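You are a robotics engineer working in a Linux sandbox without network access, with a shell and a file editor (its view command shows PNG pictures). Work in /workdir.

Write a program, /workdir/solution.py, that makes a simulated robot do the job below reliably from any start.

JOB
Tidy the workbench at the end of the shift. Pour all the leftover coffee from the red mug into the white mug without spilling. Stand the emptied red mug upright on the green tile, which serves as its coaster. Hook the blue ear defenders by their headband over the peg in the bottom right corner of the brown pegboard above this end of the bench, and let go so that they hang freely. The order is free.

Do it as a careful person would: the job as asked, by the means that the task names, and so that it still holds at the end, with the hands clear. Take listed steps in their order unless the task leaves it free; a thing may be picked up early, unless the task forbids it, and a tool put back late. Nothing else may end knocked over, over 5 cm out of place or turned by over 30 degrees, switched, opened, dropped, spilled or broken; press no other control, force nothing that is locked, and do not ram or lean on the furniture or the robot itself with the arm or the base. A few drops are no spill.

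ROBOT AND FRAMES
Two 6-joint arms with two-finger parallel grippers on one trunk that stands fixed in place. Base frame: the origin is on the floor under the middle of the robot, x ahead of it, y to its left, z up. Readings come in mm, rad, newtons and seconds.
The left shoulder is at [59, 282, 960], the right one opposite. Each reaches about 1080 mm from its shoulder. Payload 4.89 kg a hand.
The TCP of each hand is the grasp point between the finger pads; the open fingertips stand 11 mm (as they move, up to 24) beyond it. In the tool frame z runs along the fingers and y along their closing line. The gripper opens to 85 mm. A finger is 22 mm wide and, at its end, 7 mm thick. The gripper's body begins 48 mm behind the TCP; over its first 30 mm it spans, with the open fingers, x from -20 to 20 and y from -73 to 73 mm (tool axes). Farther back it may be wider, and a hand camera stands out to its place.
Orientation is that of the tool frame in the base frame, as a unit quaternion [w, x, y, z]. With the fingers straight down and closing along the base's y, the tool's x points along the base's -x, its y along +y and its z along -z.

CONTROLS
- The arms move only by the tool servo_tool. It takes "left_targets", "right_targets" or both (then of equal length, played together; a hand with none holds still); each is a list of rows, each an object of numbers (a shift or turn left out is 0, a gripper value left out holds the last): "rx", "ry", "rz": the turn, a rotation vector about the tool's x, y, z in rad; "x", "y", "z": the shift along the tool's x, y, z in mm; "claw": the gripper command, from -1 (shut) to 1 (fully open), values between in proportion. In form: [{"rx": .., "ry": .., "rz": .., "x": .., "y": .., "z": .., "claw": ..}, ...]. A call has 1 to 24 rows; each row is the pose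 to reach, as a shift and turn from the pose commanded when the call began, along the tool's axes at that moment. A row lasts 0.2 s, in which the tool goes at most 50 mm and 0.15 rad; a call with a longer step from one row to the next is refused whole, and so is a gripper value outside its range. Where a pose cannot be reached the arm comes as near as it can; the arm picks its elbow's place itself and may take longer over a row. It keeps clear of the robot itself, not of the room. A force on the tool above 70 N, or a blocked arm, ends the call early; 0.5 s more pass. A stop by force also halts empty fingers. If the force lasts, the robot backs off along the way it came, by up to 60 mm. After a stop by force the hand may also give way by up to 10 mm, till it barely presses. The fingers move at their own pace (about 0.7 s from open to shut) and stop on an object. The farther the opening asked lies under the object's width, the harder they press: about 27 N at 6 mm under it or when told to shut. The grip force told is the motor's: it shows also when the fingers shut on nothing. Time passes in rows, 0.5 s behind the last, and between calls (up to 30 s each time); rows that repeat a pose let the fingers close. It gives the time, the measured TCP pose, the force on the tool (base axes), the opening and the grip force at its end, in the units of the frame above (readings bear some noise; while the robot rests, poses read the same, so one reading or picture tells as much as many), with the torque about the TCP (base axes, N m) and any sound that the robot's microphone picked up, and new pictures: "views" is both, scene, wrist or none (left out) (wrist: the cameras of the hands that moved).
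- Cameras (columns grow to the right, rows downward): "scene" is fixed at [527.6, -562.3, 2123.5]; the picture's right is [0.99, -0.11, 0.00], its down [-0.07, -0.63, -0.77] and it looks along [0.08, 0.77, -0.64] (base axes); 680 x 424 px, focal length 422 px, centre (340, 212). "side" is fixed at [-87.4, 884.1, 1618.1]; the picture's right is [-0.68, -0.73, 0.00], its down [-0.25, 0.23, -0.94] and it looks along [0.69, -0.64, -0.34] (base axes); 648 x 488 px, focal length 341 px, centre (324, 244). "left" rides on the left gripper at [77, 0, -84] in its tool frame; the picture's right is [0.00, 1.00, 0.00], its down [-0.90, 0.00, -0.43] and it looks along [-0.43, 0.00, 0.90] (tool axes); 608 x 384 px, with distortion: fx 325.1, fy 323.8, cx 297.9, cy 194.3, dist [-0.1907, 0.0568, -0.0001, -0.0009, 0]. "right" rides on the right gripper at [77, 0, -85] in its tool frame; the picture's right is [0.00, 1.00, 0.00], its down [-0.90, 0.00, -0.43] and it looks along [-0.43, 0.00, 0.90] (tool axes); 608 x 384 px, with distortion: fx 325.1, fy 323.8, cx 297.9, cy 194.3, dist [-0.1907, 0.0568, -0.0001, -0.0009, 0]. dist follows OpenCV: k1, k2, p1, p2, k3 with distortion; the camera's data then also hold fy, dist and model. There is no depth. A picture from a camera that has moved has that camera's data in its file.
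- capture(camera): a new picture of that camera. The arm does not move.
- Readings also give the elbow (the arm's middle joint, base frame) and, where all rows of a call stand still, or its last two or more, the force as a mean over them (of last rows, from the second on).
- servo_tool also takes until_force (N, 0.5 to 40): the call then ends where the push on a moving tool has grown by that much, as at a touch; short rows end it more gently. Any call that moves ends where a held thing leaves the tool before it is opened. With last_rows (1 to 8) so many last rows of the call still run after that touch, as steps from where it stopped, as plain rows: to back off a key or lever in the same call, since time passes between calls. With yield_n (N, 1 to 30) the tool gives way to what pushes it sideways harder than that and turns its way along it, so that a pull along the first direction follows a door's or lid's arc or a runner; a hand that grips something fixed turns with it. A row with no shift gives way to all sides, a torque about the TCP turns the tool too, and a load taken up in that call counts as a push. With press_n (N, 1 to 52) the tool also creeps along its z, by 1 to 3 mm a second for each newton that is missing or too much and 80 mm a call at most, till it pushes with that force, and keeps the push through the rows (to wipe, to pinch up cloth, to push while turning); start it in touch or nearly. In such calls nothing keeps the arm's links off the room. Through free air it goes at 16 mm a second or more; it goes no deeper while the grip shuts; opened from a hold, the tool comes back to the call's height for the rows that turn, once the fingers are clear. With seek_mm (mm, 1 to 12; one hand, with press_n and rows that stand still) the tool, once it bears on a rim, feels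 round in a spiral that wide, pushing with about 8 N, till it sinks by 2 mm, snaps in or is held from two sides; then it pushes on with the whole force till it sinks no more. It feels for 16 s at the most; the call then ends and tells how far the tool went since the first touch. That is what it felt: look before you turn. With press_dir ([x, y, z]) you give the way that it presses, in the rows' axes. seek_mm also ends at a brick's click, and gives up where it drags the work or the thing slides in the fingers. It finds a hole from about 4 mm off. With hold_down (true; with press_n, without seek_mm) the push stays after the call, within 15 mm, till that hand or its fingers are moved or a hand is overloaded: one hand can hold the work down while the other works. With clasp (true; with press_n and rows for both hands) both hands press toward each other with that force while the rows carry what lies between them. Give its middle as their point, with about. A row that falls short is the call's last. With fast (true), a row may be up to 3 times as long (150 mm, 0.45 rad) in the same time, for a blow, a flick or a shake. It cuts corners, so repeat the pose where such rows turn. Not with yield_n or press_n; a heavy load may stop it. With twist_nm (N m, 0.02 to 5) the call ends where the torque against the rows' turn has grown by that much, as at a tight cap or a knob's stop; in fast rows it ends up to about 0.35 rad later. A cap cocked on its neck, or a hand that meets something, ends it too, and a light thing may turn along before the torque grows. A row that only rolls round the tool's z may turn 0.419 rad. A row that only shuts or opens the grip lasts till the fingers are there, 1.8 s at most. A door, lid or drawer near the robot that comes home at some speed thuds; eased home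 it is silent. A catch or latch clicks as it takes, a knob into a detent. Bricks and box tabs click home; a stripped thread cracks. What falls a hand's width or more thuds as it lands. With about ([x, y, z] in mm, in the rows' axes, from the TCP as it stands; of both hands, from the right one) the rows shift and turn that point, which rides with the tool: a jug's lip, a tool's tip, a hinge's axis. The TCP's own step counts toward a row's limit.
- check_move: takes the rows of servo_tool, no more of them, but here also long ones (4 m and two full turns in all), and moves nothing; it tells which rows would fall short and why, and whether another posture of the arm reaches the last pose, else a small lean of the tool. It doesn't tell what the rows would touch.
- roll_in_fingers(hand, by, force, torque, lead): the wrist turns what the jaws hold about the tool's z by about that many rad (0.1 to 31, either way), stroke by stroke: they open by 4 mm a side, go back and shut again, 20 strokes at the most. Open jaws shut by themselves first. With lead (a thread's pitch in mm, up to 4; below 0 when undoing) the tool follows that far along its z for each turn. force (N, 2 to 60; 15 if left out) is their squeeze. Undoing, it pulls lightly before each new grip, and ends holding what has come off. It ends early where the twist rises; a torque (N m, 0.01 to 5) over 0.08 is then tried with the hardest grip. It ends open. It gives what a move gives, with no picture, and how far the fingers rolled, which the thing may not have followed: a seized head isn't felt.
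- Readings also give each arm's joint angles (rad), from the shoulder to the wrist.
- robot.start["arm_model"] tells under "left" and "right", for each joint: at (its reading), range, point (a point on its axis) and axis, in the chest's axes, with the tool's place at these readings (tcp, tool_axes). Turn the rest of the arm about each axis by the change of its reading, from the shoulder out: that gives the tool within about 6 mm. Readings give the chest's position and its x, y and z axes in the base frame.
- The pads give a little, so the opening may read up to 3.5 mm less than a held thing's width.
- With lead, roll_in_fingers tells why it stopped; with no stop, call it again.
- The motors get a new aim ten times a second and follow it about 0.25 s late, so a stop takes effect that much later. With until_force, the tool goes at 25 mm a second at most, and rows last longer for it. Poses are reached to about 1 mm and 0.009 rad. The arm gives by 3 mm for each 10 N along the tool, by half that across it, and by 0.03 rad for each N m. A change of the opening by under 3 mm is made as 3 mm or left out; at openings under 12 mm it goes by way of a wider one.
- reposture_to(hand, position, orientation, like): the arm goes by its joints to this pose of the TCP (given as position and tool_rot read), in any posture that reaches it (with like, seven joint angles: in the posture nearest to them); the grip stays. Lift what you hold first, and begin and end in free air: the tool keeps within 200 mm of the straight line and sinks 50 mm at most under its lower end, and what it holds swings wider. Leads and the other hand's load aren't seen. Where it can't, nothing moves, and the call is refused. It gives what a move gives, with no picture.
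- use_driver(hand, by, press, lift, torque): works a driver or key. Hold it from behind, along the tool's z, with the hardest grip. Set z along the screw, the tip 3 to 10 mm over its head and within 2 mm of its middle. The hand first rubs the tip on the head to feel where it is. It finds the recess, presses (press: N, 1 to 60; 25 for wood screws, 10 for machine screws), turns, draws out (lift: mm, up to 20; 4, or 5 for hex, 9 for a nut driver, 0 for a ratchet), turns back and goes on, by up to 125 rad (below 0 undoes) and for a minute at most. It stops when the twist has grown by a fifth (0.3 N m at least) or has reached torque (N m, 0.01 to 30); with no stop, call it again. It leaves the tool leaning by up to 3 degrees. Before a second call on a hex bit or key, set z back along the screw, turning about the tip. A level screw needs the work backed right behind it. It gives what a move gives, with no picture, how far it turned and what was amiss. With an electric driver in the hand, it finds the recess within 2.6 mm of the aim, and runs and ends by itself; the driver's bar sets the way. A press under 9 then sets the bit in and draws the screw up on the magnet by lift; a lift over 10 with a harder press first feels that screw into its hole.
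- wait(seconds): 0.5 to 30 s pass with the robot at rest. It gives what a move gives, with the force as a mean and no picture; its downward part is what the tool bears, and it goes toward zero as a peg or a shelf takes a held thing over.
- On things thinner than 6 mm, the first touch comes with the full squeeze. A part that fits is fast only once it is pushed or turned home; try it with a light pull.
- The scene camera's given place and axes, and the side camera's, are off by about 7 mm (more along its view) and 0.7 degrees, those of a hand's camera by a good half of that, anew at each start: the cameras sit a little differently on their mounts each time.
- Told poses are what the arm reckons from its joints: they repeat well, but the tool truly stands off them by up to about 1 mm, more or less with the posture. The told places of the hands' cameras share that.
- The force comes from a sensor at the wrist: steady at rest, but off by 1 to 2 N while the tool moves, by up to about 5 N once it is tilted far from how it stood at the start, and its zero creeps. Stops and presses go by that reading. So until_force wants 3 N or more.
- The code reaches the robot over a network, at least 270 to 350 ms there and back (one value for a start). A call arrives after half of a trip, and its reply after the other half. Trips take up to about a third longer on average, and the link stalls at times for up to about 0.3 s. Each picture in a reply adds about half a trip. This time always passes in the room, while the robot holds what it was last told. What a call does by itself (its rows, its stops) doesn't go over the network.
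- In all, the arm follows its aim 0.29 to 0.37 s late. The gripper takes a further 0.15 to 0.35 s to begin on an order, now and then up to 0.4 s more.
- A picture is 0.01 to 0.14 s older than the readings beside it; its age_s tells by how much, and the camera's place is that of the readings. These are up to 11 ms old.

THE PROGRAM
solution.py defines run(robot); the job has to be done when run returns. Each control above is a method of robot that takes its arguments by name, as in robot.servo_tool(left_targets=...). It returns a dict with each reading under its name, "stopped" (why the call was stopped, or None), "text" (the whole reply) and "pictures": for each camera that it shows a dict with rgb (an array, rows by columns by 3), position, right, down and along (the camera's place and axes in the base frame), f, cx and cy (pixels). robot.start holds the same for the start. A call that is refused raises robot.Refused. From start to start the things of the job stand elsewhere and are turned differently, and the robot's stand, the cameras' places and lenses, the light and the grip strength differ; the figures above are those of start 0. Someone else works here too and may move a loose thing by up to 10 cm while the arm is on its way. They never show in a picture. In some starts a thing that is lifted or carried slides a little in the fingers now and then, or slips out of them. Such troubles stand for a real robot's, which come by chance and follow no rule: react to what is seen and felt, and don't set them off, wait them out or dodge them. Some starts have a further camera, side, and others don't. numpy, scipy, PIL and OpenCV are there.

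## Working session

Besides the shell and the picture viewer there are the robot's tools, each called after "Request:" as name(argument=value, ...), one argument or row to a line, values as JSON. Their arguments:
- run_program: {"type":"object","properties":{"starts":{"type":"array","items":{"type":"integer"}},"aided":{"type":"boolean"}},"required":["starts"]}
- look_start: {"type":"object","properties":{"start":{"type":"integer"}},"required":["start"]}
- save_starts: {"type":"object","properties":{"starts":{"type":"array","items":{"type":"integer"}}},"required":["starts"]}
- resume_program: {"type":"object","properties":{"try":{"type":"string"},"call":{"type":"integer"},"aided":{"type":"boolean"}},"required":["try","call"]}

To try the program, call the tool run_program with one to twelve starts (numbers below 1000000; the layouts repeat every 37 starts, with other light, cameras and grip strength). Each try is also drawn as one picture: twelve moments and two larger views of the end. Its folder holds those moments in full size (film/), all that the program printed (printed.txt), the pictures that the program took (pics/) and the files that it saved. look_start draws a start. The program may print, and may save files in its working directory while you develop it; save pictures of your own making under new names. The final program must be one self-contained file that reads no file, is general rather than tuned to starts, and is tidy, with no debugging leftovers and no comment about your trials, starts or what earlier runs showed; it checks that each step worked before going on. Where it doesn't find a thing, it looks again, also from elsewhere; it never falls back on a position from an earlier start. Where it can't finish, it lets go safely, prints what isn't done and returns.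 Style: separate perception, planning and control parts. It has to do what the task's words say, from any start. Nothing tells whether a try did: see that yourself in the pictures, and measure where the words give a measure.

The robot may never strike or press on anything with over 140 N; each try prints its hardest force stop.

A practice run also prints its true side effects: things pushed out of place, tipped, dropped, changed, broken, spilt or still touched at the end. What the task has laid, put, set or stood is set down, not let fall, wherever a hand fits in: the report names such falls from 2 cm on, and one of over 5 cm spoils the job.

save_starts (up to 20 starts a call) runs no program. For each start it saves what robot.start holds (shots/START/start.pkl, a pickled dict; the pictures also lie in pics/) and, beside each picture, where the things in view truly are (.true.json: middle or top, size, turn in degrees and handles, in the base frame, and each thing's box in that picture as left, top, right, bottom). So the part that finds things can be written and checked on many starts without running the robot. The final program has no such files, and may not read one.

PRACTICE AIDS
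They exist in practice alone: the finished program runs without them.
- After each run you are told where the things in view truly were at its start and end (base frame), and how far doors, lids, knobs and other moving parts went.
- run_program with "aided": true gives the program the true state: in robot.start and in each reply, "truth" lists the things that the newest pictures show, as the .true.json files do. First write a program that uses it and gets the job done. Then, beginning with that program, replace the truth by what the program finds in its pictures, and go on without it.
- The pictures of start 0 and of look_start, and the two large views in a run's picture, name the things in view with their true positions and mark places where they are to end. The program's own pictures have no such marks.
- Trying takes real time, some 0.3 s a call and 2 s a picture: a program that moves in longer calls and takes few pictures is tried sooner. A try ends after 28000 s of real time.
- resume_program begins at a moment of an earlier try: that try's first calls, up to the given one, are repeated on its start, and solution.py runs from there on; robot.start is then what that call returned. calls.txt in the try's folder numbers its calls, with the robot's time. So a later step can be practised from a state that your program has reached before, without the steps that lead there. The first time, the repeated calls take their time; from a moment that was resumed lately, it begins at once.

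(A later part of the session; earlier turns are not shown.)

```bash
cd /workdir/dev/parts; cat 0_head.py 1_shapes.py
```

```text
"""Tidy the workbench: hang up the ear defenders, pour the coffee, stand the red mug on its tile.

The parts, in order: geometry, shapes of the robot and the things, perception, planning, control
and the job itself. Lengths are in mm and angles in degrees, except joint angles and rotation
vectors (rad). A pose is a 4 x 4 matrix, in the base frame unless said otherwise.
"""
from collections import namedtuple
from copy import copy
from itertools import combinations, product

import cv2
import numpy as np
from numpy.linalg import inv, norm
from scipy.spatial.transform import Rotation, Slerp


class Setback(Exception):
    """A step did not work out; it may be tried again."""


class NoWay(Setback):
    """No move could be planned, so none was made."""


# ======================================================================================
# Geometry
# ======================================================================================

X, Y, Z = np.eye(3)


def unit(vectors):
    return vectors / (norm(vectors, axis=-1, keepdims=True) + 1e-12)


def dot(a, b):
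    return (a * b).sum(-1)


def outward(degrees):
    """Level unit vectors with these headings."""
    angle = np.radians(degrees)
    return np.stack([np.cos(angle), np.sin(angle), np.zeros_like(angle)], -1)


def heading(vectors):
    return np.degrees(np.arctan2(vectors[..., 1], vectors[..., 0]))


def wrapped(degrees):
    return (degrees + 180) % 360 - 180


def shift(offsets):
    offsets = np.asarray(offsets, float)
    poses = np.tile(np.eye(4), offsets.shape[:-1] + (1, 1))
    poses[..., :3, 3] = offsets
    return poses


def spin(rotvecs):
    poses = shift(np.zeros_like(rotvecs))
    matrices = Rotation.from_rotvec(rotvecs.reshape(-1, 3)).as_matrix()
    poses[..., :3, :3] = matrices.reshape(rotvecs.shape[:-1] + (3, 3))
    return poses


def turn(axis, degrees):
    return spin(np.radians(degrees)[..., None] * axis)


def frame(x_axis, z_axis, origin=(0, 0, 0)):
    """The pose with this z axis whose x axis lies nearest to the given one."""
    z_axis = unit(np.asarray(z_axis, float))
    y_axis = unit(np.cross(z_axis, x_axis))
    poses = shift(np.zeros_like(y_axis) + origin)
    poses[..., :3, 0], poses[..., :3, 1], poses[..., :3, 2] = np.cross(y_axis, z_axis), y_axis, z_axis
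    return poses


def placed(poses, points):
    """Points given in the frames of the poses, in the frame that the poses are given in."""
    return np.atleast_2d(points) @ poses[..., :3, :3].swapaxes(-1, -2) + poses[..., None, :3, 3]


def spot(poses):
    return poses[..., :3, 3]


def rotvec(poses):
    return Rotation.from_matrix(poses[..., :3, :3]).as_rotvec()


def unwound(poses):
    """Rotation vectors for poses that turn bit by bit away from no turn, also past half a turn."""
    quaternions = Rotation.from_matrix(poses[:, :3, :3]).as_quat()
    before = np.vstack([[0, 0, 0, 1], quaternions[:-1]])
    quaternions *= np.cumprod(np.copysign(1, dot(quaternions, before)))[:, None]
    return 2 * unit(quaternions[:, :3]) * np.arccos(np.clip(quaternions[:, 3:], -1, 1))


def apart(a, b):
    """Distance and angle between poses."""
    return norm(spot(a) - spot(b), axis=-1), np.degrees(norm(rotvec(inv(a) @ b), axis=-1))


def between(a, b, shares):
    """Poses on the straight way from a to b."""
    poses = a @ spin(shares[:, None] * rotvec(inv(a) @ b))
    poses[:, :3, 3] = spot(a) + shares[:, None] * (spot(b) - spot(a))
    return poses


def corners(low, high):
    return np.array(list(product(*zip(low, high))), float)


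# ======================================================================================
# Shapes of the robot, the workplace and the things
# ======================================================================================

RED, WHITE, TILE, DEFENDERS, ROLL = "red mug", "white mug", "green tile", "ear defenders", "tape roll"

# A mug's frame: origin in the middle of its foot, x toward the handle, z up.
MUG_RADIUS, MUG_HEIGHT = 39.0, 95.0
ROLL_RADIUS, ROLL_HEIGHT = 64.0, 45.0
# The tile's frame: origin in the middle of its underside, x along its length.
TILE_SIZE = np.array([150.0, 75.0, 8.0])
# The ear defenders' frame: origin between the cups, x from cup to cup, y toward the headband.
CUP_AXES = np.array([49.0, 41.0])       # half length and half width of a cup
CUP_MIDDLE = 35.5                       # from the origin to the middle of a cup
BAND_APEX, BAND_RADIUS = 137.0, 51.0    # of the headband's inner face
BAND_DROOP = 9.5                        # slope toward the headband where they lie flat
# The peg's frame: origin on the board at the height of the prongs, x into the wall, z up.
PLATE_SIZE = np.array([35.0, 28.0])     # the peg's back plate
PRONG_DROP = 5.0                        # from the plate's middle down to the top of the prongs
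PRONG_REACH, PRONG_TIP = 51.0, 20.0     # how far the prongs stand out and their tips stand up

# The room's frame: origin on the floor under the pegboard's bottom right corner, x into the wall.
BENCH_TOP = 860.0
BENCH_AREA = np.array([[-700.0, -265.0], [0.0, 430.0]])     # the end of the bench that is tidied
FURNITURE = np.array([                                      # low and high corners
    [[0, -3000, 0], [300, 3000, 3000]],                     # wall and pegboard
    [[-694, -255, 0], [0, 3000, BENCH_TOP]],                # bench
    [[-49, -105, 0], [0, 3000, 1100]],                      # cable trunking
    [[-79, 210, 0], [0, 290, 1065]],                        # socket
    [[-99, 172, 1395], [0, 3000, 1432]],                    # ledge on the pegboard
    [[-74, 215, 1432], [0, 3000, 3000]],                    # tools on the pegboard
    [[-424, -3000, 0], [0, -370, 1205]],                    # rack
    [[-424, -3000, 0], [0, -620, 3000]],                    # what stands on and hangs over it
    [[-380, 440, 0], [-130, 660, 1010]],                    # the next work place
    [[-640, 720, 0], [0, 3000, 1700]],                      # machines
], float)
PEG_SPACE = np.array([[[-60, 40, 1580], [0, 120, 1640]]], float)
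BENCH_CLUTTER = np.array([[[-694, -255, 0], [0, 3000, BENCH_TOP + MUG_HEIGHT - 10]]], float)
TRUNK = np.array([[[-200, -560, 0], [145, 560, 810]], [[-150, -90, 0], [70, 90, 1900]]], float)

# The hand camera's frame in the tool frame: x to the picture's right, y down, z along the view.
CAMERA_MOUNT = frame(Y, [-0.43, 0, 0.9028], [76.7, 0, -84.7])
FULL_OPENING = 85.0


def balls(radius, centres):
    centres = np.reshape(centres, (-1, 3))
    return np.c_[centres, np.full(len(centres), radius)]


def placed_balls(poses, shape):
    centres = placed(poses, shape[:, :3])
    return np.concatenate([centres, np.zeros_like(centres[..., :1]) + shape[:, 3:]], -1)


def hand_balls(opening):
    """Balls (x, y, z, radius) that cover the gripper and its camera, in the tool frame."""
    half = opening / 2
    finger = np.vstack([balls(11, [[0, half + 4, 8], [0, half + 6, -10]]),
                        balls(17, [0, half + 14, -28]), balls(22, [0, half / 2 + 31, -52])])
    return np.vstack([finger, finger * [1, -1, 1, 1], balls(43, [[0, 0, -92], [0, 0, -135]]),
                      balls(32, [85, 0, -96]), balls(24, [55, 0, -112]), balls(14, [[-45, 0, -82], [-45, 0, -106]])])


MUG_BALLS = np.vstack([
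    balls(39, [40 * Z, 56 * Z]),
    balls(11, 30 * outward(np.arange(0, 360, 30)) + 85 * Z),
    balls(11, 28 * outward(np.arange(0, 360, 45)) + 11 * Z),
    balls(10, [[50, 0, 77], [63, 0, 71], [69, 0, 57], [67, 0, 42], [59, 0, 29], [48, 0, 21]])])
BAND_ARC = outward(np.linspace(-10, 190, 9)) * (BAND_RADIUS + 3) + (BAND_APEX - BAND_RADIUS) * Y
DEFENDER_BALLS = np.vstack([
    balls(41, [[x, y, 0] for x in (-22, 22) for y in (-10, 10)]),
    balls(20, [[x, y, z] for x in (-42, 42) for y, z in ((-27, 0), (27, 0), (0, -20), (0, 20))]),
    balls(18, BAND_ARC)])
ROLL_BALLS = balls(22, (ROLL_RADIUS - 15) * outward(np.arange(0, 360, 24)) + (ROLL_HEIGHT - 15) * Z)
SOLIDS = {RED: MUG_BALLS, WHITE: MUG_BALLS, DEFENDERS: DEFENDER_BALLS, ROLL: ROLL_BALLS}

# A thing in the hand; grasp is the tool's pose in the thing's frame.
Load = namedtuple("Load", "name grasp")


def resting(name, place, yaw):
    """The pose of a thing that stands or lies on this place."""
    pose = shift(place) @ turn(Z, yaw)
    return pose @ shift(CUP_AXES[1] * Z) @ turn(X, -BAND_DROOP) if name == DEFENDERS else pose


def on_bench(places, inset):
    """Which places, given in the room's frame, lie so far inside the end of the bench that is tidied."""
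    return ((places[:, :2] > BENCH_AREA[0] + inset) & (places[:, :2] < BENCH_AREA[1] - inset)).all(1)


def coaster(tile):
    """The middle of the tile's top."""
    return spot(tile) + TILE_SIZE[2] * Z


def hanging(peg):
    """The pose of the ear defenders that hang on the peg, their cups lying against the board."""
    return peg @ shift([-CUP_AXES[1], 0, -BAND_APEX]) @ turn(Y, 6) @ frame(-Y, -X)
```

```bash
cd /workdir/dev/parts; cat 5_job.py
```

```text
# ======================================================================================
# The job
# ======================================================================================

LOOKOUTS = ((0, 1520), (-35, 1480), (35, 1440), (0, 1400))      # pan and height
SURVEY = ((-370, 230), (-370, -70), (-520, 80), (-220, 80))     # places on the bench, in the room's frame
HELD_WIDTHS = {RED: (72, 81), DEFENDERS: (44, 57)}
APPROACHES = {RED: mug_approach, DEFENDERS: cup_approach}
FIRST_LIFT = 30.0       # enough to see whether a thing comes along
HIGHEST_GRASP = 66.0    # on the mug, for the fingers to stay clear of the coffee
HUNG, POURED, STOOD = "hanging up the ear defenders", "pouring the coffee", "standing the red mug on the tile"


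def retried(times, step, *arguments):
    """Run a step till it works, so many times at the most."""
    for _ in range(times - 1):
        try:
            return step(*arguments)
        except Setback as setback:
            print(f"Trying again: {setback}.")
    return step(*arguments)


class Job:
    def __init__(self, robot):
        self.things = {}        # where each thing was last seen at rest
        self.hands = [Hand(robot, side) for side in ("left", "right")]
        self.planners = [Planner(Arm(hand.side, robot.start), self.things, hand.can_follow) for hand in self.hands]
        self.hand = self.planner = self.peg = self.load = None
        self.load_shows = False
        self.to_do = [HUNG, POURED, STOOD]

    def use(self, index):
        """Make this arm the one that moves."""
        self.hand, self.planner = self.hands[index], self.planners[index]
        self.planner.other_arm = self.planners[1 - index].arm.body(self.hands[1 - index].pose)

    def go(self, choose, *arguments):
        """Have a plan made from where the hand is, and travel to its first pose."""
        plan = choose(self.hand.pose, *arguments)
        self.hand.move(plan.route, STEADY if self.load else BRISK)
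        return plan

    def visit(self, choose, *arguments):
        """Travel to a viewpoint if there is a way; tells whether there was."""
        try:
            self.go(choose, *arguments)
        except NoWay:
            return False
        return True

    def set_posture(self, posture):
        """Pass the wrist of the empty hand into this posture."""
        if self.hand.posture != posture:
            self.go(self.planner.approach_flip)
            self.hand.reposture(*self.planner.in_posture(posture).arm.threshold())
            self.planner.arm.posture = self.hand.posture
        if self.hand.posture != posture:
            raise Setback("the wrist did not change its posture")

    def change_arms(self):
        """Park this arm and go on with the other."""
        self.free_hand()
        self.set_posture(PLAIN)
        self.go(self.planner.park)
        self.use(1 - self.hands.index(self.hand))

    # ---- getting to know the place

    def find_workplace(self):
        """Find the pegboard, choose the arm nearer to it and park the other, then find the peg."""
        for hand, planner in zip(self.hands, self.planners):
            planner.room = None
            hand.calibrate()
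        for pan, height in LOOKOUTS:
            for index in (0, 1):
                self.use(index)
                if self.visit(self.planner.look_ahead, pan, height):
                    self.hand.calibrate()
            board = find_board(self.wall_views(*self.hands))
            if board is not None:
                break
        else:
            raise Setback("the pegboard is nowhere to be seen")
        self.note_board(board)
        self.use(int(board[1, 3] > 0))
        self.change_arms()
        self.find_peg(board)

    @staticmethod
    def wall_views(*hands):
        return [View(picture, hand.correction) for hand in hands for picture in hand.album[1:]]

    def note_board(self, board):
        for planner in self.planners:
            planner.room = shift(-board[2, 3] * Z) @ board

    def find_peg(self, board):
        """Find the peg from two or more sides."""
        count = 0
        for aside in (-130, 130, 0, -240, 220, -60):
            if not self.visit(self.planner.look_at_board, placed(board, [0, 100, 220])[0], aside):
                continue
            self.hand.calibrate()
            count += 1
            if count > 1 and self.hand.calibrated:
                views = self.wall_views(self.hand)
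                board = refine_board(views, board)
                self.note_board(board)
                self.peg = find_peg(views[-count:], board)
                if self.peg is not None:
                    return
        raise Setback("the peg could not be made out")

    # ---- keeping track of the things

    def look(self):
        """A view with the fingers and the load blanked out. It notes how the load lies in the fingers."""
        view, tool = self.hand.view()
        holds_mug = self.load and self.load.name == RED
        if not holds_mug:
            view.hide(tool, finger_solids(self.hand.opening))
        if self.load:
            self.note_load(view, tool)
        if holds_mug:
            view.hide(tool, finger_solids(self.hand.opening))
            view.hide(tool @ inv(self.load.grasp), MUG_AND_HANDLE)
        return view

    def holds(self, name):
        low, high = HELD_WIDTHS[name]
        return low < self.hand.opening < high

    def note_load(self, view, tool):
        if not self.holds(self.load.name):
            raise Setback(f"the {self.load.name} slipped from the fingers")
        held = find_held(view, tool, self.load)
        self.load_shows = held is not None
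        if self.load_shows:
            self.load = Load(self.load.name, inv(held) @ tool)

    def spot_again(self, view, name, share=0.5):
        """Look for a thing round its last place. Gives how far it has moved, or None if it doesn't show."""
        last = self.things[name]
        places = spot(last) * [1, 1, 0] + BENCH_TOP * Z + lattice(120, 60)
        if name == RED and TILE in self.things:
            places = np.vstack([places, coaster(self.things[TILE]) + lattice(30, 60)])
        pose = find(view, name, places, last, share)
        if pose is None:
            return None
        self.things[name] = pose
        distance, angle = apart(pose, last)
        return distance + (0 if name == TILE else angle)

    def survey(self, names):
        """Look over the bench till these things have been seen."""
        missing = set(names)
        cells = placed(self.planner.room, [*BENCH_AREA.mean(0), BENCH_TOP]) + lattice(480, 60)
        cells = cells[on_bench(placed(inv(self.planner.room), cells), -20)]
        for place in SURVEY:
            if not self.visit(self.planner.look_down, placed(self.planner.room, [*place, BENCH_TOP])[0], 500):
                continue
            view = self.look()
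            for name in sorted(missing):
                pose = find(view, name, cells)
                if pose is not None:
                    self.things[name] = pose
                    missing.remove(name)
            if not missing:
                return
        raise Setback(f"not to be seen on the bench: {', '.join(sorted(missing))}")

    def locate(self, name):
        """Make sure of a thing's pose from overhead, searching the bench if it has gone; gives the view."""
        for distance in (300, 340, 280, 380):
            if name not in self.things:
                self.survey([name])
            self.go(self.planner.look_down, spot(self.things[name]) * [1, 1, 0] + (BENCH_TOP + 60) * Z, distance)
            view = self.look()
            if self.spot_again(view, name) is not None:
                return view
            del self.things[name]
        raise Setback(f"the {name} could not be made out")

    def peek_at(self, name, onward):
        """Make sure of a thing's pose while the red mug is in the hand."""
        last = spot(self.things[name]) + (70 if name == WHITE else 0) * Z
        for offset in (0 * X, -90 * X, 90 * Y, -90 * Y, 90 * X):
            if (self.visit(self.planner.peek, last + offset, self.load, onward)
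                    and self.spot_again(self.look(), name) is not None):
                return
        raise Setback(f"the {name} could not be made out")

    # ---- taking and setting down

    def take(self, name, choose, *arguments):
        """Grasp a thing that was just located, following it if it is moved."""
        hand = self.hand
        hand.grip(OPENINGS[name])
        for _ in range(4):
            grasp = self.go(choose, *arguments).choice
            moved = self.spot_again(self.look(), name)
            if moved is not None and moved < 15:
                hand.move(APPROACHES[name](self.things[name], grasp)[1], STEADY)
                moved = self.spot_again(self.look(), name)
                if moved is not None and moved < 10:
                    break
                hand.move(shift(50 * Z) @ hand.pose, STEADY)
            self.locate(name)
        else:
            raise Setback(f"the {name} could not be lined up with")
        way = APPROACHES[name](self.things[name], grasp)
        hand.feel(way[1:], 5, 5)
        if apart(hand.pose, way[-1])[0] < 7:
            hand.grip(0)
            if self.holds(name):
                self.load = Load(name, inv(self.things[name]) @ hand.pose)
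                return
        self.let_go(name, way)
        raise Setback(f"the grasp of the {name} missed")

    def pick_up(self, name, choose, *arguments):
        """Take a thing, see that it comes along with the hand, and lift it clear."""
        self.free_hand()
        view = self.locate(name)
        if WHITE in self.things:
            self.spot_again(view, WHITE)
        self.take(name, choose, *arguments)
        grasp = self.load.grasp
        for step in (FIRST_LIFT, LIFT - FIRST_LIFT):
            self.hand.move(shift(step * Z) @ self.hand.pose, SLOW)
            self.look()
            if apart(self.load.grasp, grasp)[0] > 12:
                self.lower_in_place()
                raise Setback(f"the {name} slid in the fingers")

    def lower_in_place(self):
        """Lower the load straight down to where it was taken, and let go."""
        name, grasp = self.load
        above = spot(self.hand.pose @ inv(grasp))[2] - spot(self.things[name])[2]
        tool = shift(-above * Z) @ self.hand.pose
        if above > 15:
            self.hand.move(shift(8 * Z) @ tool, STEADY)
        self.hand.feel(shift(-3 * Z) @ tool, 2, 4)
        self.let_go(name, APPROACHES[name](self.things[name], grasp))

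    def let_go(self, name, way):
        """Open the fingers and back out along the way that they came in."""
        self.hand.grip(OPENINGS[name])
        self.load = None
        self.hand.move(self.hand.pose @ inv(way[-1]) @ way[::-1], Pace(12, 2))

    def set_down(self, rest):
        """Lower the load from above till it bears at this pose, and let go."""
        hand, name = self.hand, self.load.name
        hand.move(shift(55 * Z) @ rest @ self.load.grasp, STEADY)
        self.look()
        tool = rest @ self.load.grasp
        if self.load_shows:
            hand.move(shift(18 * Z) @ tool, SLOW)
        touched = hand.feel(shift(-14 * Z) @ tool, 2.5, 4)
        self.look()
        height = spot(hand.pose @ inv(self.load.grasp))[2] - spot(rest)[2]
        if not touched or self.load_shows and height > 12:
            hand.move(shift(LIFT * Z) @ tool, SLOW)
            raise Setback(f"the {name} did not come to bear where it should")
        self.things[name] = rest
        self.let_go(name, APPROACHES[name](rest, self.load.grasp))

    def free_hand(self):
        """Put back what the hand still holds, and leave it open above the bench."""
        low = BENCH_TOP + 140 - self.hand.pose[2, 3]
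        if low > 5:
            self.hand.move(shift(low * Z) @ self.hand.pose, SLOW)
        if self.load and self.holds(self.load.name):
            self.set_down(self.go(self.planner.put_back, self.load).choice)
        self.load = None
        if self.hand.opening < FULL_OPENING - 2:
            self.hand.grip(FULL_OPENING)

    # ---- the ear defenders

    def hook_on(self):
        """Bring the headband over the prongs, by feeling for the board, and lower it till it bears."""
        hand, inward = self.hand, self.peg[:3, 0]
        presented = presenting(self.peg, *self.go(self.planner.hang, self.peg, self.load).choice)
        for distance in (75, 30):
            self.look()
            hand.move(shift(-distance * inward) @ presented @ self.load.grasp, SLOW)
        touched = hand.feel(shift(15 * inward) @ presented @ self.load.grasp, 3, 6)
        self.look()
        if touched and self.lower_onto_prongs():
            return
        self.look()
        hand.move(shift(max(0, PRONG_TIP + 32 - self.headband()[0][2]) * Z - 4 * inward) @ hand.pose, SLOW)
        hand.feel(shift(-100 * inward) @ hand.pose, 5, 6)
        raise Setback("the headband did not come to bear on the peg")

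    def headband(self):
        """The held headband's apex in the peg's frame, and how far the ear defenders reach along its x."""
        held = inv(self.peg) @ self.hand.pose @ inv(self.load.grasp)
        solid = placed_balls(held, DEFENDER_BALLS)
        return placed(held, BAND_APEX * Y)[0], (solid[:, 0] + solid[:, 3]).max()

    def lower_onto_prongs(self):
        """From touching the board, centre the headband over the prongs and lower it; tells if it bears there."""
        apex, board = self.headband()
        if board < -15:
            return False
        clear = max(2, PRONG_REACH / 2 - (board - apex[0]))
        above = shift(self.peg[:3, :3] @ [-clear, -apex[1], 0]) @ self.hand.pose
        self.hand.move(above, SLOW)
        touched = self.hand.feel(shift(-(apex[2] + 16) * Z) @ above, 3, 4)
        self.look()
        return touched and self.headband()[0][2] < PRONG_TIP / 2

    def hang_defenders(self):
        retried(3, self.pick_up, DEFENDERS, self.planner.pick_defenders, self.peg)
        retried(3, self.hook_on)
        self.let_go(DEFENDERS, shift(np.outer((100, 0), -self.hand.pose[:3, 2])) @ self.hand.pose)
        del self.things[DEFENDERS]
        for aside in (None, -60, 60, -160):
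            if aside and not self.visit(self.planner.look_at_board, spot(hanging(self.peg)), aside):
                continue
            if find_hanging(self.look(), self.peg) is not None:
                self.things[DEFENDERS] = hanging(self.peg)
                self.to_do.remove(HUNG)
                return
        raise Setback("the ear defenders don't hang on the peg")

    # ---- the mug

    def turn_mug(self):
        """Turn the red mug where it stands, if its handle is in the way of a grasp from the side."""
        self.locate(RED)
        angle = self.planner.mug_turn()
        if angle == 0:
            return
        self.take(RED, self.planner.pick_to_turn, angle)
        self.hand.move(turning(self.things[RED], self.load.grasp, angle), STEADY)
        self.things[RED] = self.things[RED] @ turn(Z, angle)
        self.lower_in_place()

    def check_hold(self):
        """Make sure that the red mug, as last seen, lies in the fingers so that it can be poured."""
        if not self.load_shows:
            raise Setback("the red mug doesn't show in the fingers")
        if self.load.grasp[2, 3] > HIGHEST_GRASP:
            raise Setback("the red mug has slid too far down in the fingers")

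    def check_aim(self):
        """Make sure that the white mug still stands under the lip; its rim doesn't show against the roll."""
        view = self.look()
        if ROLL in self.things:
            view.hide(self.things[ROLL], [ROLL_SOLID])
        if has_gone(view, WHITE, self.things[WHITE]):
            raise Setback("the white mug is no longer under the lip")
        self.check_hold()

    def drain(self, lip):
        """Hold the mug tipped till no more coffee shows in it."""
        for _ in range(4):
            self.hand.pause(2)
            view, tool = self.hand.view()
            if not coffee_shows(view, tool @ inv(self.load.grasp), lip):
                return
        raise Setback("coffee still shows in the red mug")

    def pour(self):
        """Tip the red mug over the white one, minding how it lies in the fingers, and right it.

        It doesn't pause between the first drop and lying level, as a trickle runs back along its wall.
        """
        self.check_hold()
        self.peek_at(WHITE, self.planner.pour(self.hand.pose, self.load).poses[0])
        self.check_hold()
        direction, lip = self.go(self.planner.pour, self.load).choice
        tilt = PEEK_TILT

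        def tip(goal, pace):
            nonlocal tilt
            tilts = np.linspace(tilt, goal, 20)
            self.hand.move(pouring(self.things[WHITE], self.load.grasp, direction, lip, tilts), pace)
            tilt = goal

        self.check_aim()
        try:
            tip(POUR_FROM, STEADY)
            self.check_aim()
            for stage in (LEVEL, POUR_TO):
                tip(stage, POURING)
                self.look()
                self.check_hold()
            self.drain(lip)
        finally:
            if self.holds(RED):
                tip(PEEK_TILT, STEADY)
        self.to_do.remove(POURED)

    def stand_mug(self):
        """Stand the held mug in the middle of the tile, and see that it stands there."""
        self.peek_at(TILE, self.planner.stand(self.hand.pose, coaster(self.things[TILE]), self.load).poses[0])
        foot = coaster(self.things[TILE])
        self.set_down(resting(RED, foot, self.go(self.planner.stand, foot, self.load).choice))
        view = self.locate(RED)
        view.hide(self.things[RED], MUG_AND_HANDLE)
        if self.spot_again(view, TILE, 0.3) is None:
            del self.things[TILE]
            raise Setback("the tile doesn't show under the red mug")
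        if norm(spot(self.things[RED]) - coaster(self.things[TILE])) > 15:
            raise Setback("the red mug doesn't stand in the middle of the tile")
        self.to_do.remove(STOOD)

    def empty_and_stand_mug(self):
        self.free_hand()
        self.set_posture(PLAIN)
        if TILE not in self.things:
            self.survey([TILE])
        self.locate(WHITE)
        if POURED in self.to_do:
            self.turn_mug()
            self.set_posture(FLIPPED)
            retried(4, self.pick_up, RED, self.planner.pick_to_pour)
            self.pour()
        else:
            retried(4, self.pick_up, RED, self.planner.pick_to_stand)
        self.stand_mug()

    def see_to_mug(self):
        """Where one arm finds no way, the other has the next try."""
        try:
            self.empty_and_stand_mug()
        except NoWay:
            if all(hand.calibrated for hand in self.hands):
                self.change_arms()
            raise


def attempt(times, step, *arguments):
    """Run a step that the job can go on without; tells whether it worked."""
    try:
        retried(times, step, *arguments)
    except Setback as setback:
        print(f"Giving up on this step: {setback}.")
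        return False
    return True


def run(robot):
    job = Job(robot)
    if attempt(2, job.find_workplace):
        attempt(1, job.survey, [RED, WHITE, TILE, DEFENDERS, ROLL])
        attempt(4, job.hang_defenders)
        attempt(7, job.see_to_mug)
        attempt(2, job.free_hand)
    print(f"Not done: {'; '.join(job.to_do)}." if job.to_do else "All done.")
```

```bash
cd /workdir/dev/parts; cat 2_see.py
```

```text
# ======================================================================================
# Perception
# ======================================================================================

# Everything is found by its edges. outline(eye) gives, in the thing's own frame, points on an
# outline as seen from eye and outward normals that stand square to the lines of sight. colour
# names a map of the picture that is about 1 higher just inside the outline than just outside.
# slack is how far (mm) the outline may lie off the real edge.
Edge = namedtuple("Edge", "colour outline slack", defaults=[2.0])

# The ways in which a fit may move a thing, as rows of (shift, rotation) in its own frame.
SLIDE_X, SLIDE_Y, SLIDE_Z, TURN_X, TURN_Y, TURN_Z = np.diag([1, 1, 1, 0.02, 0.02, 0.02])
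SURE = 0.62             # how well an outline must show for a thing to count as seen


def grey_balance(picture):
    """Gains for the three colours that make the wall, which fills much of the picture, neutral."""
    logs = np.log(cv2.blur(picture["rgb"].astype(np.float32), (7, 7)).reshape(-1, 3) + 1)
    light = logs[logs[:, 1] > np.percentile(logs[:, 1], 30)]
    warmth = light[:, 0] - light[:, 2]
    wall = light[abs(warmth - np.percentile(warmth, 25)) < 0.1]
    return np.exp(np.median(wall[:, 1:2] - wall, axis=0))


def colour_maps(rgb):
    logs = np.log(cv2.GaussianBlur(rgb.astype(np.float32), (0, 0), 0.7) + 10)
    red, green, blue = logs.transpose(2, 0, 1)

    def ramp(values, low, high):
        return np.clip((values - low) / (high - low), 0, 1)

    brown, dark = ramp(red - blue, 0.14, 0.42), -logs.max(-1) / 0.45
    return {"white": logs.min(-1) / 0.6 - np.minimum(red - green, 0.55) / 0.3,
            "dark": dark, "black": dark - ramp(red - blue, 0.05, 0.3), "brown": brown, "grey": 1 - brown,
            "red": ramp(red - green, 0.36, 0.6), "blue": ramp(blue - red, 0.06, 0.36),
            "green": ramp(np.minimum(green - red, 2 * (green - blue) + 0.1), -0.03, 0.15),
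            "shade": -np.exp(logs).mean(-1) / 70}


def camera_pose(picture):
    return frame(picture["right"], picture["along"], picture["position"])


class View:
    """A picture of a hand camera, as colour maps that can be read at places in the room."""

    def __init__(self, picture, correction=np.eye(4), gains=None):
        self.picture = picture
        self.pose = camera_pose(picture) @ correction
        self.eye = spot(self.pose)
        self.gains = grey_balance(picture) if gains is None else gains
        self.maps = colour_maps(picture["rgb"] * self.gains)

    def project(self, points):
        picture = self.picture
        local = ((points - self.eye) @ self.pose[:3, :3]).astype(np.float32)
        depth = np.maximum(local[..., 2], 1e-2)
        u, v = np.clip(local[..., 0] / depth, -3, 3), np.clip(local[..., 1] / depth, -3, 3)
        k1, k2, p1, p2 = picture["dist"][:4]
        r2 = u * u + v * v
        gain = 1 + r2 * (k1 + k2 * r2) + 2 * (p1 * v + p2 * u)
        pixels = np.stack([(u * gain + p2 * r2) * picture["f"] + picture["cx"],
                           (v * gain + p1 * r2) * picture["fy"] + picture["cy"]], -1)
        return np.where(local[..., 2:] > 1, pixels, -99).astype(np.float32)

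    def read(self, colour, points):
        """The map's values at these points; NaN where they are hidden or out of the picture."""
        pixels = self.project(points).reshape(-1, points.shape[-2], 2)
        values = cv2.remap(self.maps[colour], pixels, None, cv2.INTER_LINEAR, borderValue=np.nan)
        return values.reshape(points.shape[:-1])

    def hide(self, pose, solids):
        """Blank out what lies behind convex solids, each given by points in the frame of the pose."""
        hidden = np.zeros(self.picture["rgb"].shape[:2], np.uint8)
        for points in solids:
            cv2.fillConvexPoly(hidden, cv2.convexHull(self.project(placed(pose, points)).astype(np.int32)), 1)
        for values in self.maps.values():
            values[hidden > 0] = np.nan

    def outline(self, edge, pose):
        points, normals = edge.outline(placed(inv(pose), self.eye)[0])
        return placed(pose, points), normals @ pose[:3, :3].T

    def pixel_size(self, points):
        return norm(points - self.eye, axis=-1, keepdims=True) / self.picture["f"]

    def contrast(self, colour, points, across):
        return self.read(colour, points - across) - self.read(colour, points + across)


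# ---- outlines

def crease(points, tangents, outwards, eye):
    """An outline along an edge that stays put on the thing."""
    normals = unit(np.cross(tangents, points - eye))
    return points, normals * np.sign(dot(normals, outwards))[:, None]


def polyline(vertices, facing, step, eye):
    """An outline along straight edges that run anticlockwise round the facing direction."""
    points, tangents = [], []
    for a, b in zip(np.array(vertices[:-1], float), np.array(vertices[1:], float)):
        count = max(1, round(norm(b - a) / step))
        points += [a + (b - a) * (index + 0.5) / count for index in range(count)]
        tangents += [b - a] * count
    return crease(np.array(points), np.array(tangents), np.cross(tangents, facing), eye)


def skyline(solid, count, eye):
    """The outline of a convex solid, given by points on it."""
    middle = solid.mean(0)
    local = (solid - eye) @ frame(X + 0.1 * Y, middle - eye)[:3, :3]
    flat = local[:, :2] / np.maximum(local[:, 2:], 1)
    hull = cv2.convexHull(flat.astype(np.float32), returnPoints=False)[:, 0]
    hull = np.r_[hull, hull[0]]
    way = np.r_[0, np.cumsum(norm(np.diff(flat[hull], axis=0), axis=1))]
    stations = (np.arange(count)[:, None] + [0.2, 0.5, 0.8]) / count * way[-1]
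    before, points, after = np.stack([np.interp(stations.T, way, values) for values in solid[hull].T], -1)
    return crease(points, after - before, points - middle, eye)


def joined(*outlines):
    return tuple(np.vstack(parts) for parts in zip(*outlines))


def finger_solids(opening):
    """Boxes round the pads and their links, in the tool frame."""
    reach = shift([0, opening / 2, 0.26 * (FULL_OPENING - opening)])
    solids = [placed(reach, corners([-12, -0.8, -30], [12, 13, 12])),
              placed(reach, corners([-15, -1, -65], [15, 28, -29]))]
    return solids + [solid * [1, -1, 1] for solid in solids]


RING = outward(np.arange(0, 360, 7.5))
RECTANGLE = np.array([[1, 1], [-1, 1], [-1, -1], [1, -1], [1, 1]]) / 2
MUG_SOLID = np.vstack([radius * RING + height * Z for radius, height in ((37.5, 1), (40.3, MUG_HEIGHT - 1))])
ROLL_SOLID = np.vstack([ROLL_RADIUS * RING, ROLL_RADIUS * RING + ROLL_HEIGHT * Z])
MUG_AND_HANDLE = [MUG_SOLID * [1.03, 1.03, 1.02], corners([35, -9, 8], [80, 9, 90])]
SEAM = 28.5             # from the ear defenders' middle to where a cushion meets its blue shell
SHELL_RING = np.roll(RING * [*CUP_AXES, 0], 1, axis=1)
SHELL_SOLID = np.vstack([depth * X + size * SHELL_RING for depth, size in (
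    (SEAM, 1), (33, 1), (44, 0.92), (52.5, 0.78), (58, 0.55), (61, 0.3), (62, 0.05))])


def lining_outline(eye):
    """Where the red mug's white lining ends at the rim."""
    return crease(38.4 * RING + (MUG_HEIGHT - 0.4) * Z, np.cross(Z, RING), RING, eye)


def mug_outline(eye):
    return skyline(MUG_SOLID, 56, eye)


def roll_outline(eye):
    return skyline(ROLL_SOLID, 56, eye)


def handle_outline(eye):
    arc = np.array([[47, 0, 81], [52, 0, 81], [57, 0, 79], [61, 0, 76], [65, 0, 71], [68, 0, 64]], float)
    normals = unit(np.cross(np.gradient(arc, axis=0), arc - eye))
    return joined((arc + 7 * normals, normals), (arc - 7 * normals, -normals))


def tile_outline(eye):
    return skyline(corners(-TILE_SIZE * [0.5, 0.5, -0.2], TILE_SIZE * [0.5, 0.5, 1]), 56, eye)


def shells_outline(eye):
    """Both blue shells: the rounded skyline, and the seam where it faces the eye."""
    outlines = []
    for side in (1, -1):
        points, normals = skyline(SHELL_SOLID * [side, 1, 1], 44, eye)
        rounded = abs(points[:, 0]) > SEAM + 1
        seam = side * SEAM * X + SHELL_RING
        facing = dot(unit(SHELL_RING), unit(eye - seam)) > 0.15
        outlines += [(points[rounded], normals[rounded]),
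                     crease(seam[facing], np.cross(X, SHELL_RING / [1, *CUP_AXES ** 2])[facing], -side * X, eye)]
    return joined(*outlines)


def band_outline(eye):
    """The headband's outer skyline."""
    radial = outward(np.linspace(10, 170, 25))
    middle = radial * (BAND_RADIUS + 3) + (BAND_APEX - BAND_RADIUS) * Y
    edge = middle + np.where(dot(radial, eye - middle) < 0, 15.5, -15.5)[:, None] * np.sign(eye[2]) * Z
    return crease(edge, np.cross(Z, radial), radial, eye)


def plate_outline(eye):
    return polyline(np.c_[np.full(5, -1), RECTANGLE * (PLATE_SIZE + 2) + [0, PRONG_DROP]], X, 3, eye)


def board_outline(eye):
    """The pegboard's edges, from its bottom right corner."""
    return polyline([450 * Z, 0 * Z, 550 * Y], X, 15, eye)


def pads_outline(eye):
    """The tips of the fully open fingers."""
    half = FULL_OPENING / 2
    tip = np.array([[9.5, half + 6, 9.5], [9.5, half + 0.7, 9.5], [5, half, 10.5], [-7, half, 10.3],
                    [-10.4, half, 4], [-10.5, half, -18]])
    sight = np.array([10, half, 0]) - eye
    return joined(*(polyline(points, -mirror[1] * sight * mirror, 1.5, eye)
                    for mirror in np.array([[1, 1, 1], [1, -1, 1]])
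                    for points in (tip[:2] * mirror, tip[2:4] * mirror, tip[4:] * mirror)))


EDGES = {RED: [Edge("white", lining_outline, 0.7)], WHITE: [Edge("white", mug_outline)],
         TILE: [Edge("green", tile_outline)], ROLL: [Edge("white", roll_outline, 4.0)],
         DEFENDERS: [Edge("blue", shells_outline, 3.0), Edge("black", band_outline, 3.0)]}
PLATE, BOARD, PADS = [Edge("grey", plate_outline)], [Edge("brown", board_outline)], [Edge("shade", pads_outline)]


# ---- matching outlines

def support(contrasts, share=0.6):
    """How well an outline shows, from 0 to 1; less if under that share of it is in view."""
    seen = np.isfinite(contrasts).sum(-1)
    return np.nansum(np.clip(contrasts, 0, 1), -1) / np.maximum(seen, share * contrasts.shape[-1])


def contrasts_along(view, edges, pose):
    contrasts = []
    for edge in edges:
        points, normals = view.outline(edge, pose)
        across = normals * np.maximum(edge.slack, 2.2 * view.pixel_size(points))
        contrasts.append(view.contrast(edge.colour, points, across))
    return np.concatenate(contrasts)


def match(view, edges, pose, share=0.6):
    return support(contrasts_along(view, edges, pose), share)


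def scan(view, edges, seeds, offsets, count=4, share=0.6):
    """The best few poses among the seeds, each shifted by whichever offset suits it best."""
    results = []
    for seed in seeds:
        points, normals = view.outline(edges[0], seed)
        scores = support(view.contrast(edges[0].colour, points + offsets[:, None], 4.5 * normals), share)
        results.append((scores.max(), shift(offsets[scores.argmax()]) @ seed))
    return [pose for score, pose in sorted(results, key=lambda result: -result[0])[:count] if score > 0.3]


def fit(views, edges, pose, freedoms, spans=(7, 4, 2.5, 2)):
    """Move a pose within its freedoms until its outlines lie on the edges in the pictures."""
    freedoms = np.array(freedoms)
    for span in spans:
        rows, misses, weights = [], [], []
        for view, edge in product(views, edges):
            points, normals = view.outline(edge, pose)
            size = view.pixel_size(points)
            steps = np.maximum(span, 2 * size) * np.linspace(-1, 1, 41)
            slopes = view.contrast(edge.colour, points[:, None] + steps[..., None] * normals[:, None],
                                   1.2 * (size * normals)[:, None])
            slopes = np.nan_to_num(slopes) * np.isfinite(slopes).all(1, keepdims=True)
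            strength = slopes.max(1)
            peak = np.maximum(slopes - 0.8 * strength[:, None], 0) + 1e-9
            misses.append(dot(peak, steps) / peak.sum(1))
            weights.append(np.clip(strength - 0.15, 0, 0.5) * 2)
            local, turned = placed(inv(pose), points), normals @ pose[:3, :3]
            rows.append(np.c_[turned, np.cross(local, turned)] @ freedoms.T)
        rows, misses, weights = np.vstack(rows), np.concatenate(misses), np.concatenate(weights)
        move, trust = np.zeros(len(freedoms)), weights
        for _ in range(6):
            move = np.linalg.solve((rows.T * trust) @ rows + 0.1 * np.eye(len(move)), (rows.T * trust) @ misses)
            trust = weights / (1 + ((misses - rows @ move) / (0.25 * span)) ** 2) ** 2
        twist = move @ freedoms
        pose = pose @ shift(twist[:3]) @ spin(twist[3:])
    return pose


def surest(view, edges, poses, share=0.6, least=SURE):
    """The pose whose outlines show best, if they show well enough."""
    scores = [match(view, edges, pose, share) for pose in poses]
    return poses[np.argmax(scores)] if scores and max(scores) > least else None


def freedoms_in(pose, *freedoms):
    """Freedoms along and about the axes of a frame that has this pose in the thing's frame."""
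    shifts, turns = np.hsplit(np.array(freedoms).reshape(-1, 3).dot(pose[:3, :3].T).reshape(-1, 6), 2)
    return np.c_[shifts + np.cross(spot(pose), turns), turns]


def lattice(reach, step, axes=(X, Y)):
    steps = np.arange(-reach, reach + 0.1, step)
    return np.array(list(product(steps, repeat=len(axes)))) @ np.array(axes)


# ---- the camera, the pegboard and the peg

def camera_correction(pictures, mount):
    """The correction to the told camera pose that puts the open fingertips where they show."""
    brightest = np.max([picture["rgb"] for picture in pictures], axis=0)
    view = View({**pictures[-1], "rgb": brightest})
    tool = view.pose @ inv(mount)
    seeds = tool @ shift(np.outer((-12, -6, 0, 6, 12), mount[:3, 2]))
    freedoms = freedoms_in(mount, SLIDE_X, SLIDE_Y, SLIDE_Z, TURN_Z)
    seen = surest(view, PADS, [fit([view], PADS, seed, freedoms, (4, 3, 2, 1, 1))
                               for seed in scan(view, PADS, seeds, lattice(12, 2, view.pose[:3, :2].T))])
    return None if seen is None else inv(view.pose) @ tool @ inv(seen) @ view.pose


def sight_corner(view):
    """The direction from the camera to the pegboard's bottom right corner, if it is in view."""
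    ahead = outward(heading(view.pose[:3, 2]))
    right, down = np.meshgrid(np.linspace(-1.3, 1.3, 651), np.linspace(-0.8, 0.9, 426))
    rays = ahead + right[..., None] * np.cross(ahead, Z) - down[..., None] * Z
    brown = view.read("brown", view.eye + 1000 * rays)
    mask = cv2.morphologyEx((brown > 0.5).astype(np.uint8), cv2.MORPH_OPEN, np.ones((5, 5)))
    _, labels, stats, _ = cv2.connectedComponentsWithStats(mask)
    for label in 1 + np.argsort(-stats[1:, cv2.CC_STAT_AREA]):
        rows, columns = np.nonzero(labels == label)
        if len(rows) < 2500:
            break
        column = int(np.percentile(columns, 99.7))
        row = rows[abs(columns - column) < 6].max()
        beside = brown[max(row - 50, 0):row, column + 6:column + 30]
        below = brown[row + 8:row + 24, column - 20:column]
        if down[rows.min(), 0] < -0.1 and all(wall.size and (wall < 0.5).mean() > 0.7 for wall in (beside, below)):
            return unit(rays[row, column])
    return None


def crossing(eyes, rays):
    """The point nearest to all lines of sight, and by how much the worst of them misses it."""
    across = np.eye(3) - np.einsum("ni,nj->nij", rays, rays)
    point = np.linalg.solve(across.sum(0) + 1e-9 * np.eye(3), np.einsum("nij,nj->i", across, eyes))
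    return point, norm(np.einsum("nij,nj->ni", across, point - np.array(eyes)), axis=1).max()


def fit_board(views, board, *freedoms):
    return fit(views, BOARD, board, [SLIDE_X, SLIDE_Y, SLIDE_Z, TURN_Z / 4, *freedoms], (20, 12, 6, 4))


def refine_board(views, board):
    """The board hangs plumb, but shows askew by as much as the camera sits askew."""
    askew = fit_board(views, fit_board(views, board), TURN_X / 4)
    return shift(spot(askew)) @ turn(Z, heading(askew[:3, 0]))


def find_board(views):
    """The pose of the pegboard's bottom right corner, from views taken at different places."""
    sights = [(view, sight_corner(view)) for view in views]
    for (first, ray), (second, other_ray) in combinations([sight for sight in sights if sight[1] is not None], 2):
        corner, miss = crossing([first.eye, second.eye], np.array([ray, other_ray]))
        ranges = dot(corner - first.eye, ray), dot(corner - second.eye, other_ray)
        if miss > 20 or norm(first.eye - second.eye) < 300 or min(ranges) < 300 or norm(corner[:2]) > 1500:
            continue
        fits = [fit_board([first, second], seed)
                for seed in shift(corner) @ turn(Z, heading(ray + other_ray) + np.arange(-75, 76, 5))]
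        scores = [match(first, BOARD, pose, 0.4) + match(second, BOARD, pose, 0.4) for pose in fits]
        if max(scores) > 2 * SURE:
            return fits[np.argmax(scores)]
    return None


def find_peg(views, board):
    """The pose of the peg nearest to the pegboard's corner, from views taken at different places."""
    seeds = board @ shift([[0, left, up] for left, up in product(range(30, 200, 60), range(30, 480, 60))])
    sights = [(view, spot(fit([view], PLATE, seed, [SLIDE_Y, SLIDE_Z])))
              for view in views for seed in scan(view, PLATE, seeds, lattice(30, 3, board[:3, 1:3].T), 6)]
    pegs = []
    for (first, place), (second, other_place) in combinations(sights, 2):
        eyes = np.array([first.eye, second.eye])
        point, miss = crossing(eyes, unit(np.array([place, other_place]) - eyes))
        if norm(first.eye - second.eye) > 80 and miss < 5 and abs(placed(inv(board), point)[0, 0]) < 30:
            peg = fit([first, second], PLATE, shift(point - spot(board)) @ board, [SLIDE_X, SLIDE_Y, SLIDE_Z], (3, 2))
            score = min(match(first, PLATE, peg), match(second, PLATE, peg))
            if score > SURE:
                pegs.append((score - norm(spot(peg) - spot(board)) / 300, peg))
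    return max(pegs, key=lambda option: option[0])[1] if pegs else None


# ---- the things

def handle_yaw(view, mug, colour):
    """The heading of the mug's handle, if it shows."""
    handle = [Edge(colour, handle_outline)]
    poses = mug @ turn(Z, np.arange(0, 360, 3))
    scores = [match(view, handle, pose) for pose in poses]
    return heading(poses[np.argmax(scores), :3, 0]) if max(scores) > 0.48 else None


def is_red(view, mug):
    """Whether the mug's wall or its handle shows red."""
    near_side = MUG_RADIUS * outward(heading(view.eye - spot(mug)) + np.arange(-30, 31, 10))
    wall = spot(mug) + near_side[:, None] + np.outer(np.arange(25, 90, 8), Z)
    return support(np.fmax.reduce(view.read("red", wall), 1)) > 0.6 or handle_yaw(view, mug, "red") is not None


def round_candidates(view, name, places):
    seeds = scan(view, EDGES[name], shift(places), lattice(30, 5), 6, 0.5)
    return [fit([view], EDGES[name], seed, [SLIDE_X, SLIDE_Y]) for seed in seeds]


def find_mug(view, name, places, last):
    """The mugs are told apart by their colour, unless one stands where it was last seen."""
    def is_meant(pose):
        return last is not None and apart(pose, last)[0] < 25 or is_red(view, pose) == (name == RED)

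    mug = surest(view, EDGES[name], list(filter(is_meant, round_candidates(view, name, places))))
    if mug is None:
        return None
    yaw = handle_yaw(view, mug, "red" if name == RED else "white")
    if yaw is None:
        yaw = 0.0 if last is None else heading(last[:3, 0])
    return resting(name, spot(mug), yaw)


def find_flat(view, name, places, share):
    """The pose, to within a half turn, of the tile or of the ear defenders' shells."""
    edges = EDGES[name][:1]
    around = places[:, None] + lattice(63, 9) + (60 if name == DEFENDERS else 8) * Z
    places = places[np.nansum(view.read(edges[0].colour, around), 1) > 10]
    seeds = [resting(name, place, yaw) for place, yaw in product(places, range(0, 180, 10))]
    seeds = scan(view, edges, seeds, lattice(30, 5), 6, share)
    return surest(view, edges, [settle(view, name, seed) for seed in seeds], share)


def settle(view, name, pose):
    """Fit a thing's pose by sliding and turning it on the bench."""
    level = inv(resting(name, 0 * Z, 0))
    return fit([view], EDGES[name][:1], pose, freedoms_in(shift(-spot(level)) @ level, SLIDE_X, SLIDE_Y, TURN_Z))


def find_defenders(view, places, last, share):
    """The headband is on the side where more of it shows; in doubt, where it was last seen."""
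    shells = find_flat(view, DEFENDERS, places, share)
    if shells is None:
        return None
    half_turn = shift(spot(shells)) @ turn(Z, 180) @ shift(-spot(shells))
    poses = [shells, settle(view, DEFENDERS, half_turn @ shells)]
    return max(poses, key=lambda pose: support(contrasts_along(view, EDGES[DEFENDERS][1:], pose), 1)
               + 0.2 * (last is not None and apart(pose, last)[1] < 90))


def find(view, name, places, last=None, share=0.5):
    """The pose of a thing that rests within 30 mm of one of these places, if that share of it shows."""
    if name == TILE:
        return find_flat(view, name, places, share)
    if name == ROLL:
        return surest(view, EDGES[name], round_candidates(view, name, places))
    if name == DEFENDERS:
        return find_defenders(view, places, last, share)
    return find_mug(view, name, places, last)


def has_gone(view, name, pose):
    """Whether a thing is missing from this pose, going by the little of it that is in view."""
    contrasts = contrasts_along(view, EDGES[name], fit([view], EDGES[name], pose, [SLIDE_X, SLIDE_Y]))
    return np.isfinite(contrasts).mean() > 0.1 and support(contrasts, 0.1) < 0.4


def find_held(view, tool, load):
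    """The pose of a thing in the fingers, which may have slid between the pads and swung about them."""
    edges, expected = EDGES[load.name], tool @ inv(load.grasp)
    swung = tool @ turn(Y, np.arange(-20, 21, 5)) @ inv(load.grasp)
    seeds = [expected] + [seed for reach in (21, 54)
                          for seed in scan(view, edges, swung, lattice(reach, 3, tool[:3, [0, 2]].T), 6, 0.5)]
    rocking, least = ([], 0.47) if load.name == RED else ([TURN_X / 8, TURN_Z / 8], SURE)
    freedoms = freedoms_in(load.grasp, SLIDE_X, SLIDE_Y, SLIDE_Z, TURN_Y, *rocking)
    fits = [fit([view], edges, seed, freedoms, (5, 3, 2, 1.5, 1.2, 1.2)) for seed in seeds]
    scores = [match(view, edges, pose, 0.5) - 0.005 * apart(pose, expected)[1] for pose in fits]
    return surest(view, edges, [fits[np.argmax(scores)]], 0.5, least)


def find_hanging(view, peg):
    """The pose of the ear defenders if they hang on the peg."""
    edges = EDGES[DEFENDERS]
    seeds = scan(view, edges, [hanging(peg)], lattice(18, 3, peg[:3, :3].T))
    freedoms = [SLIDE_X, SLIDE_Y, SLIDE_Z, TURN_X / 3, TURN_Y / 3, TURN_Z]
    return surest(view, edges, [fit([view], edges, seed, freedoms, (9, 7, 4, 2.5, 2)) for seed in seeds], 0.5)


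def coffee_shows(view, mug, lip):
    """Whether a dark stream runs down the tipped mug's lining to the lip with this heading."""
    lining = [placed(mug, 35 * outward(lip + off) + np.outer(MUG_HEIGHT - np.arange(4, 25, 2), Z))
              for off in np.arange(-60, 61, 4)]
    darkness = np.median(np.nan_to_num(view.read("dark", np.array(lining)), nan=-99), axis=1)
    seen = darkness[darkness > -99]
    return darkness[10:-10].max() > np.percentile(seen, 30) + 1.5 if len(seen) else False
```

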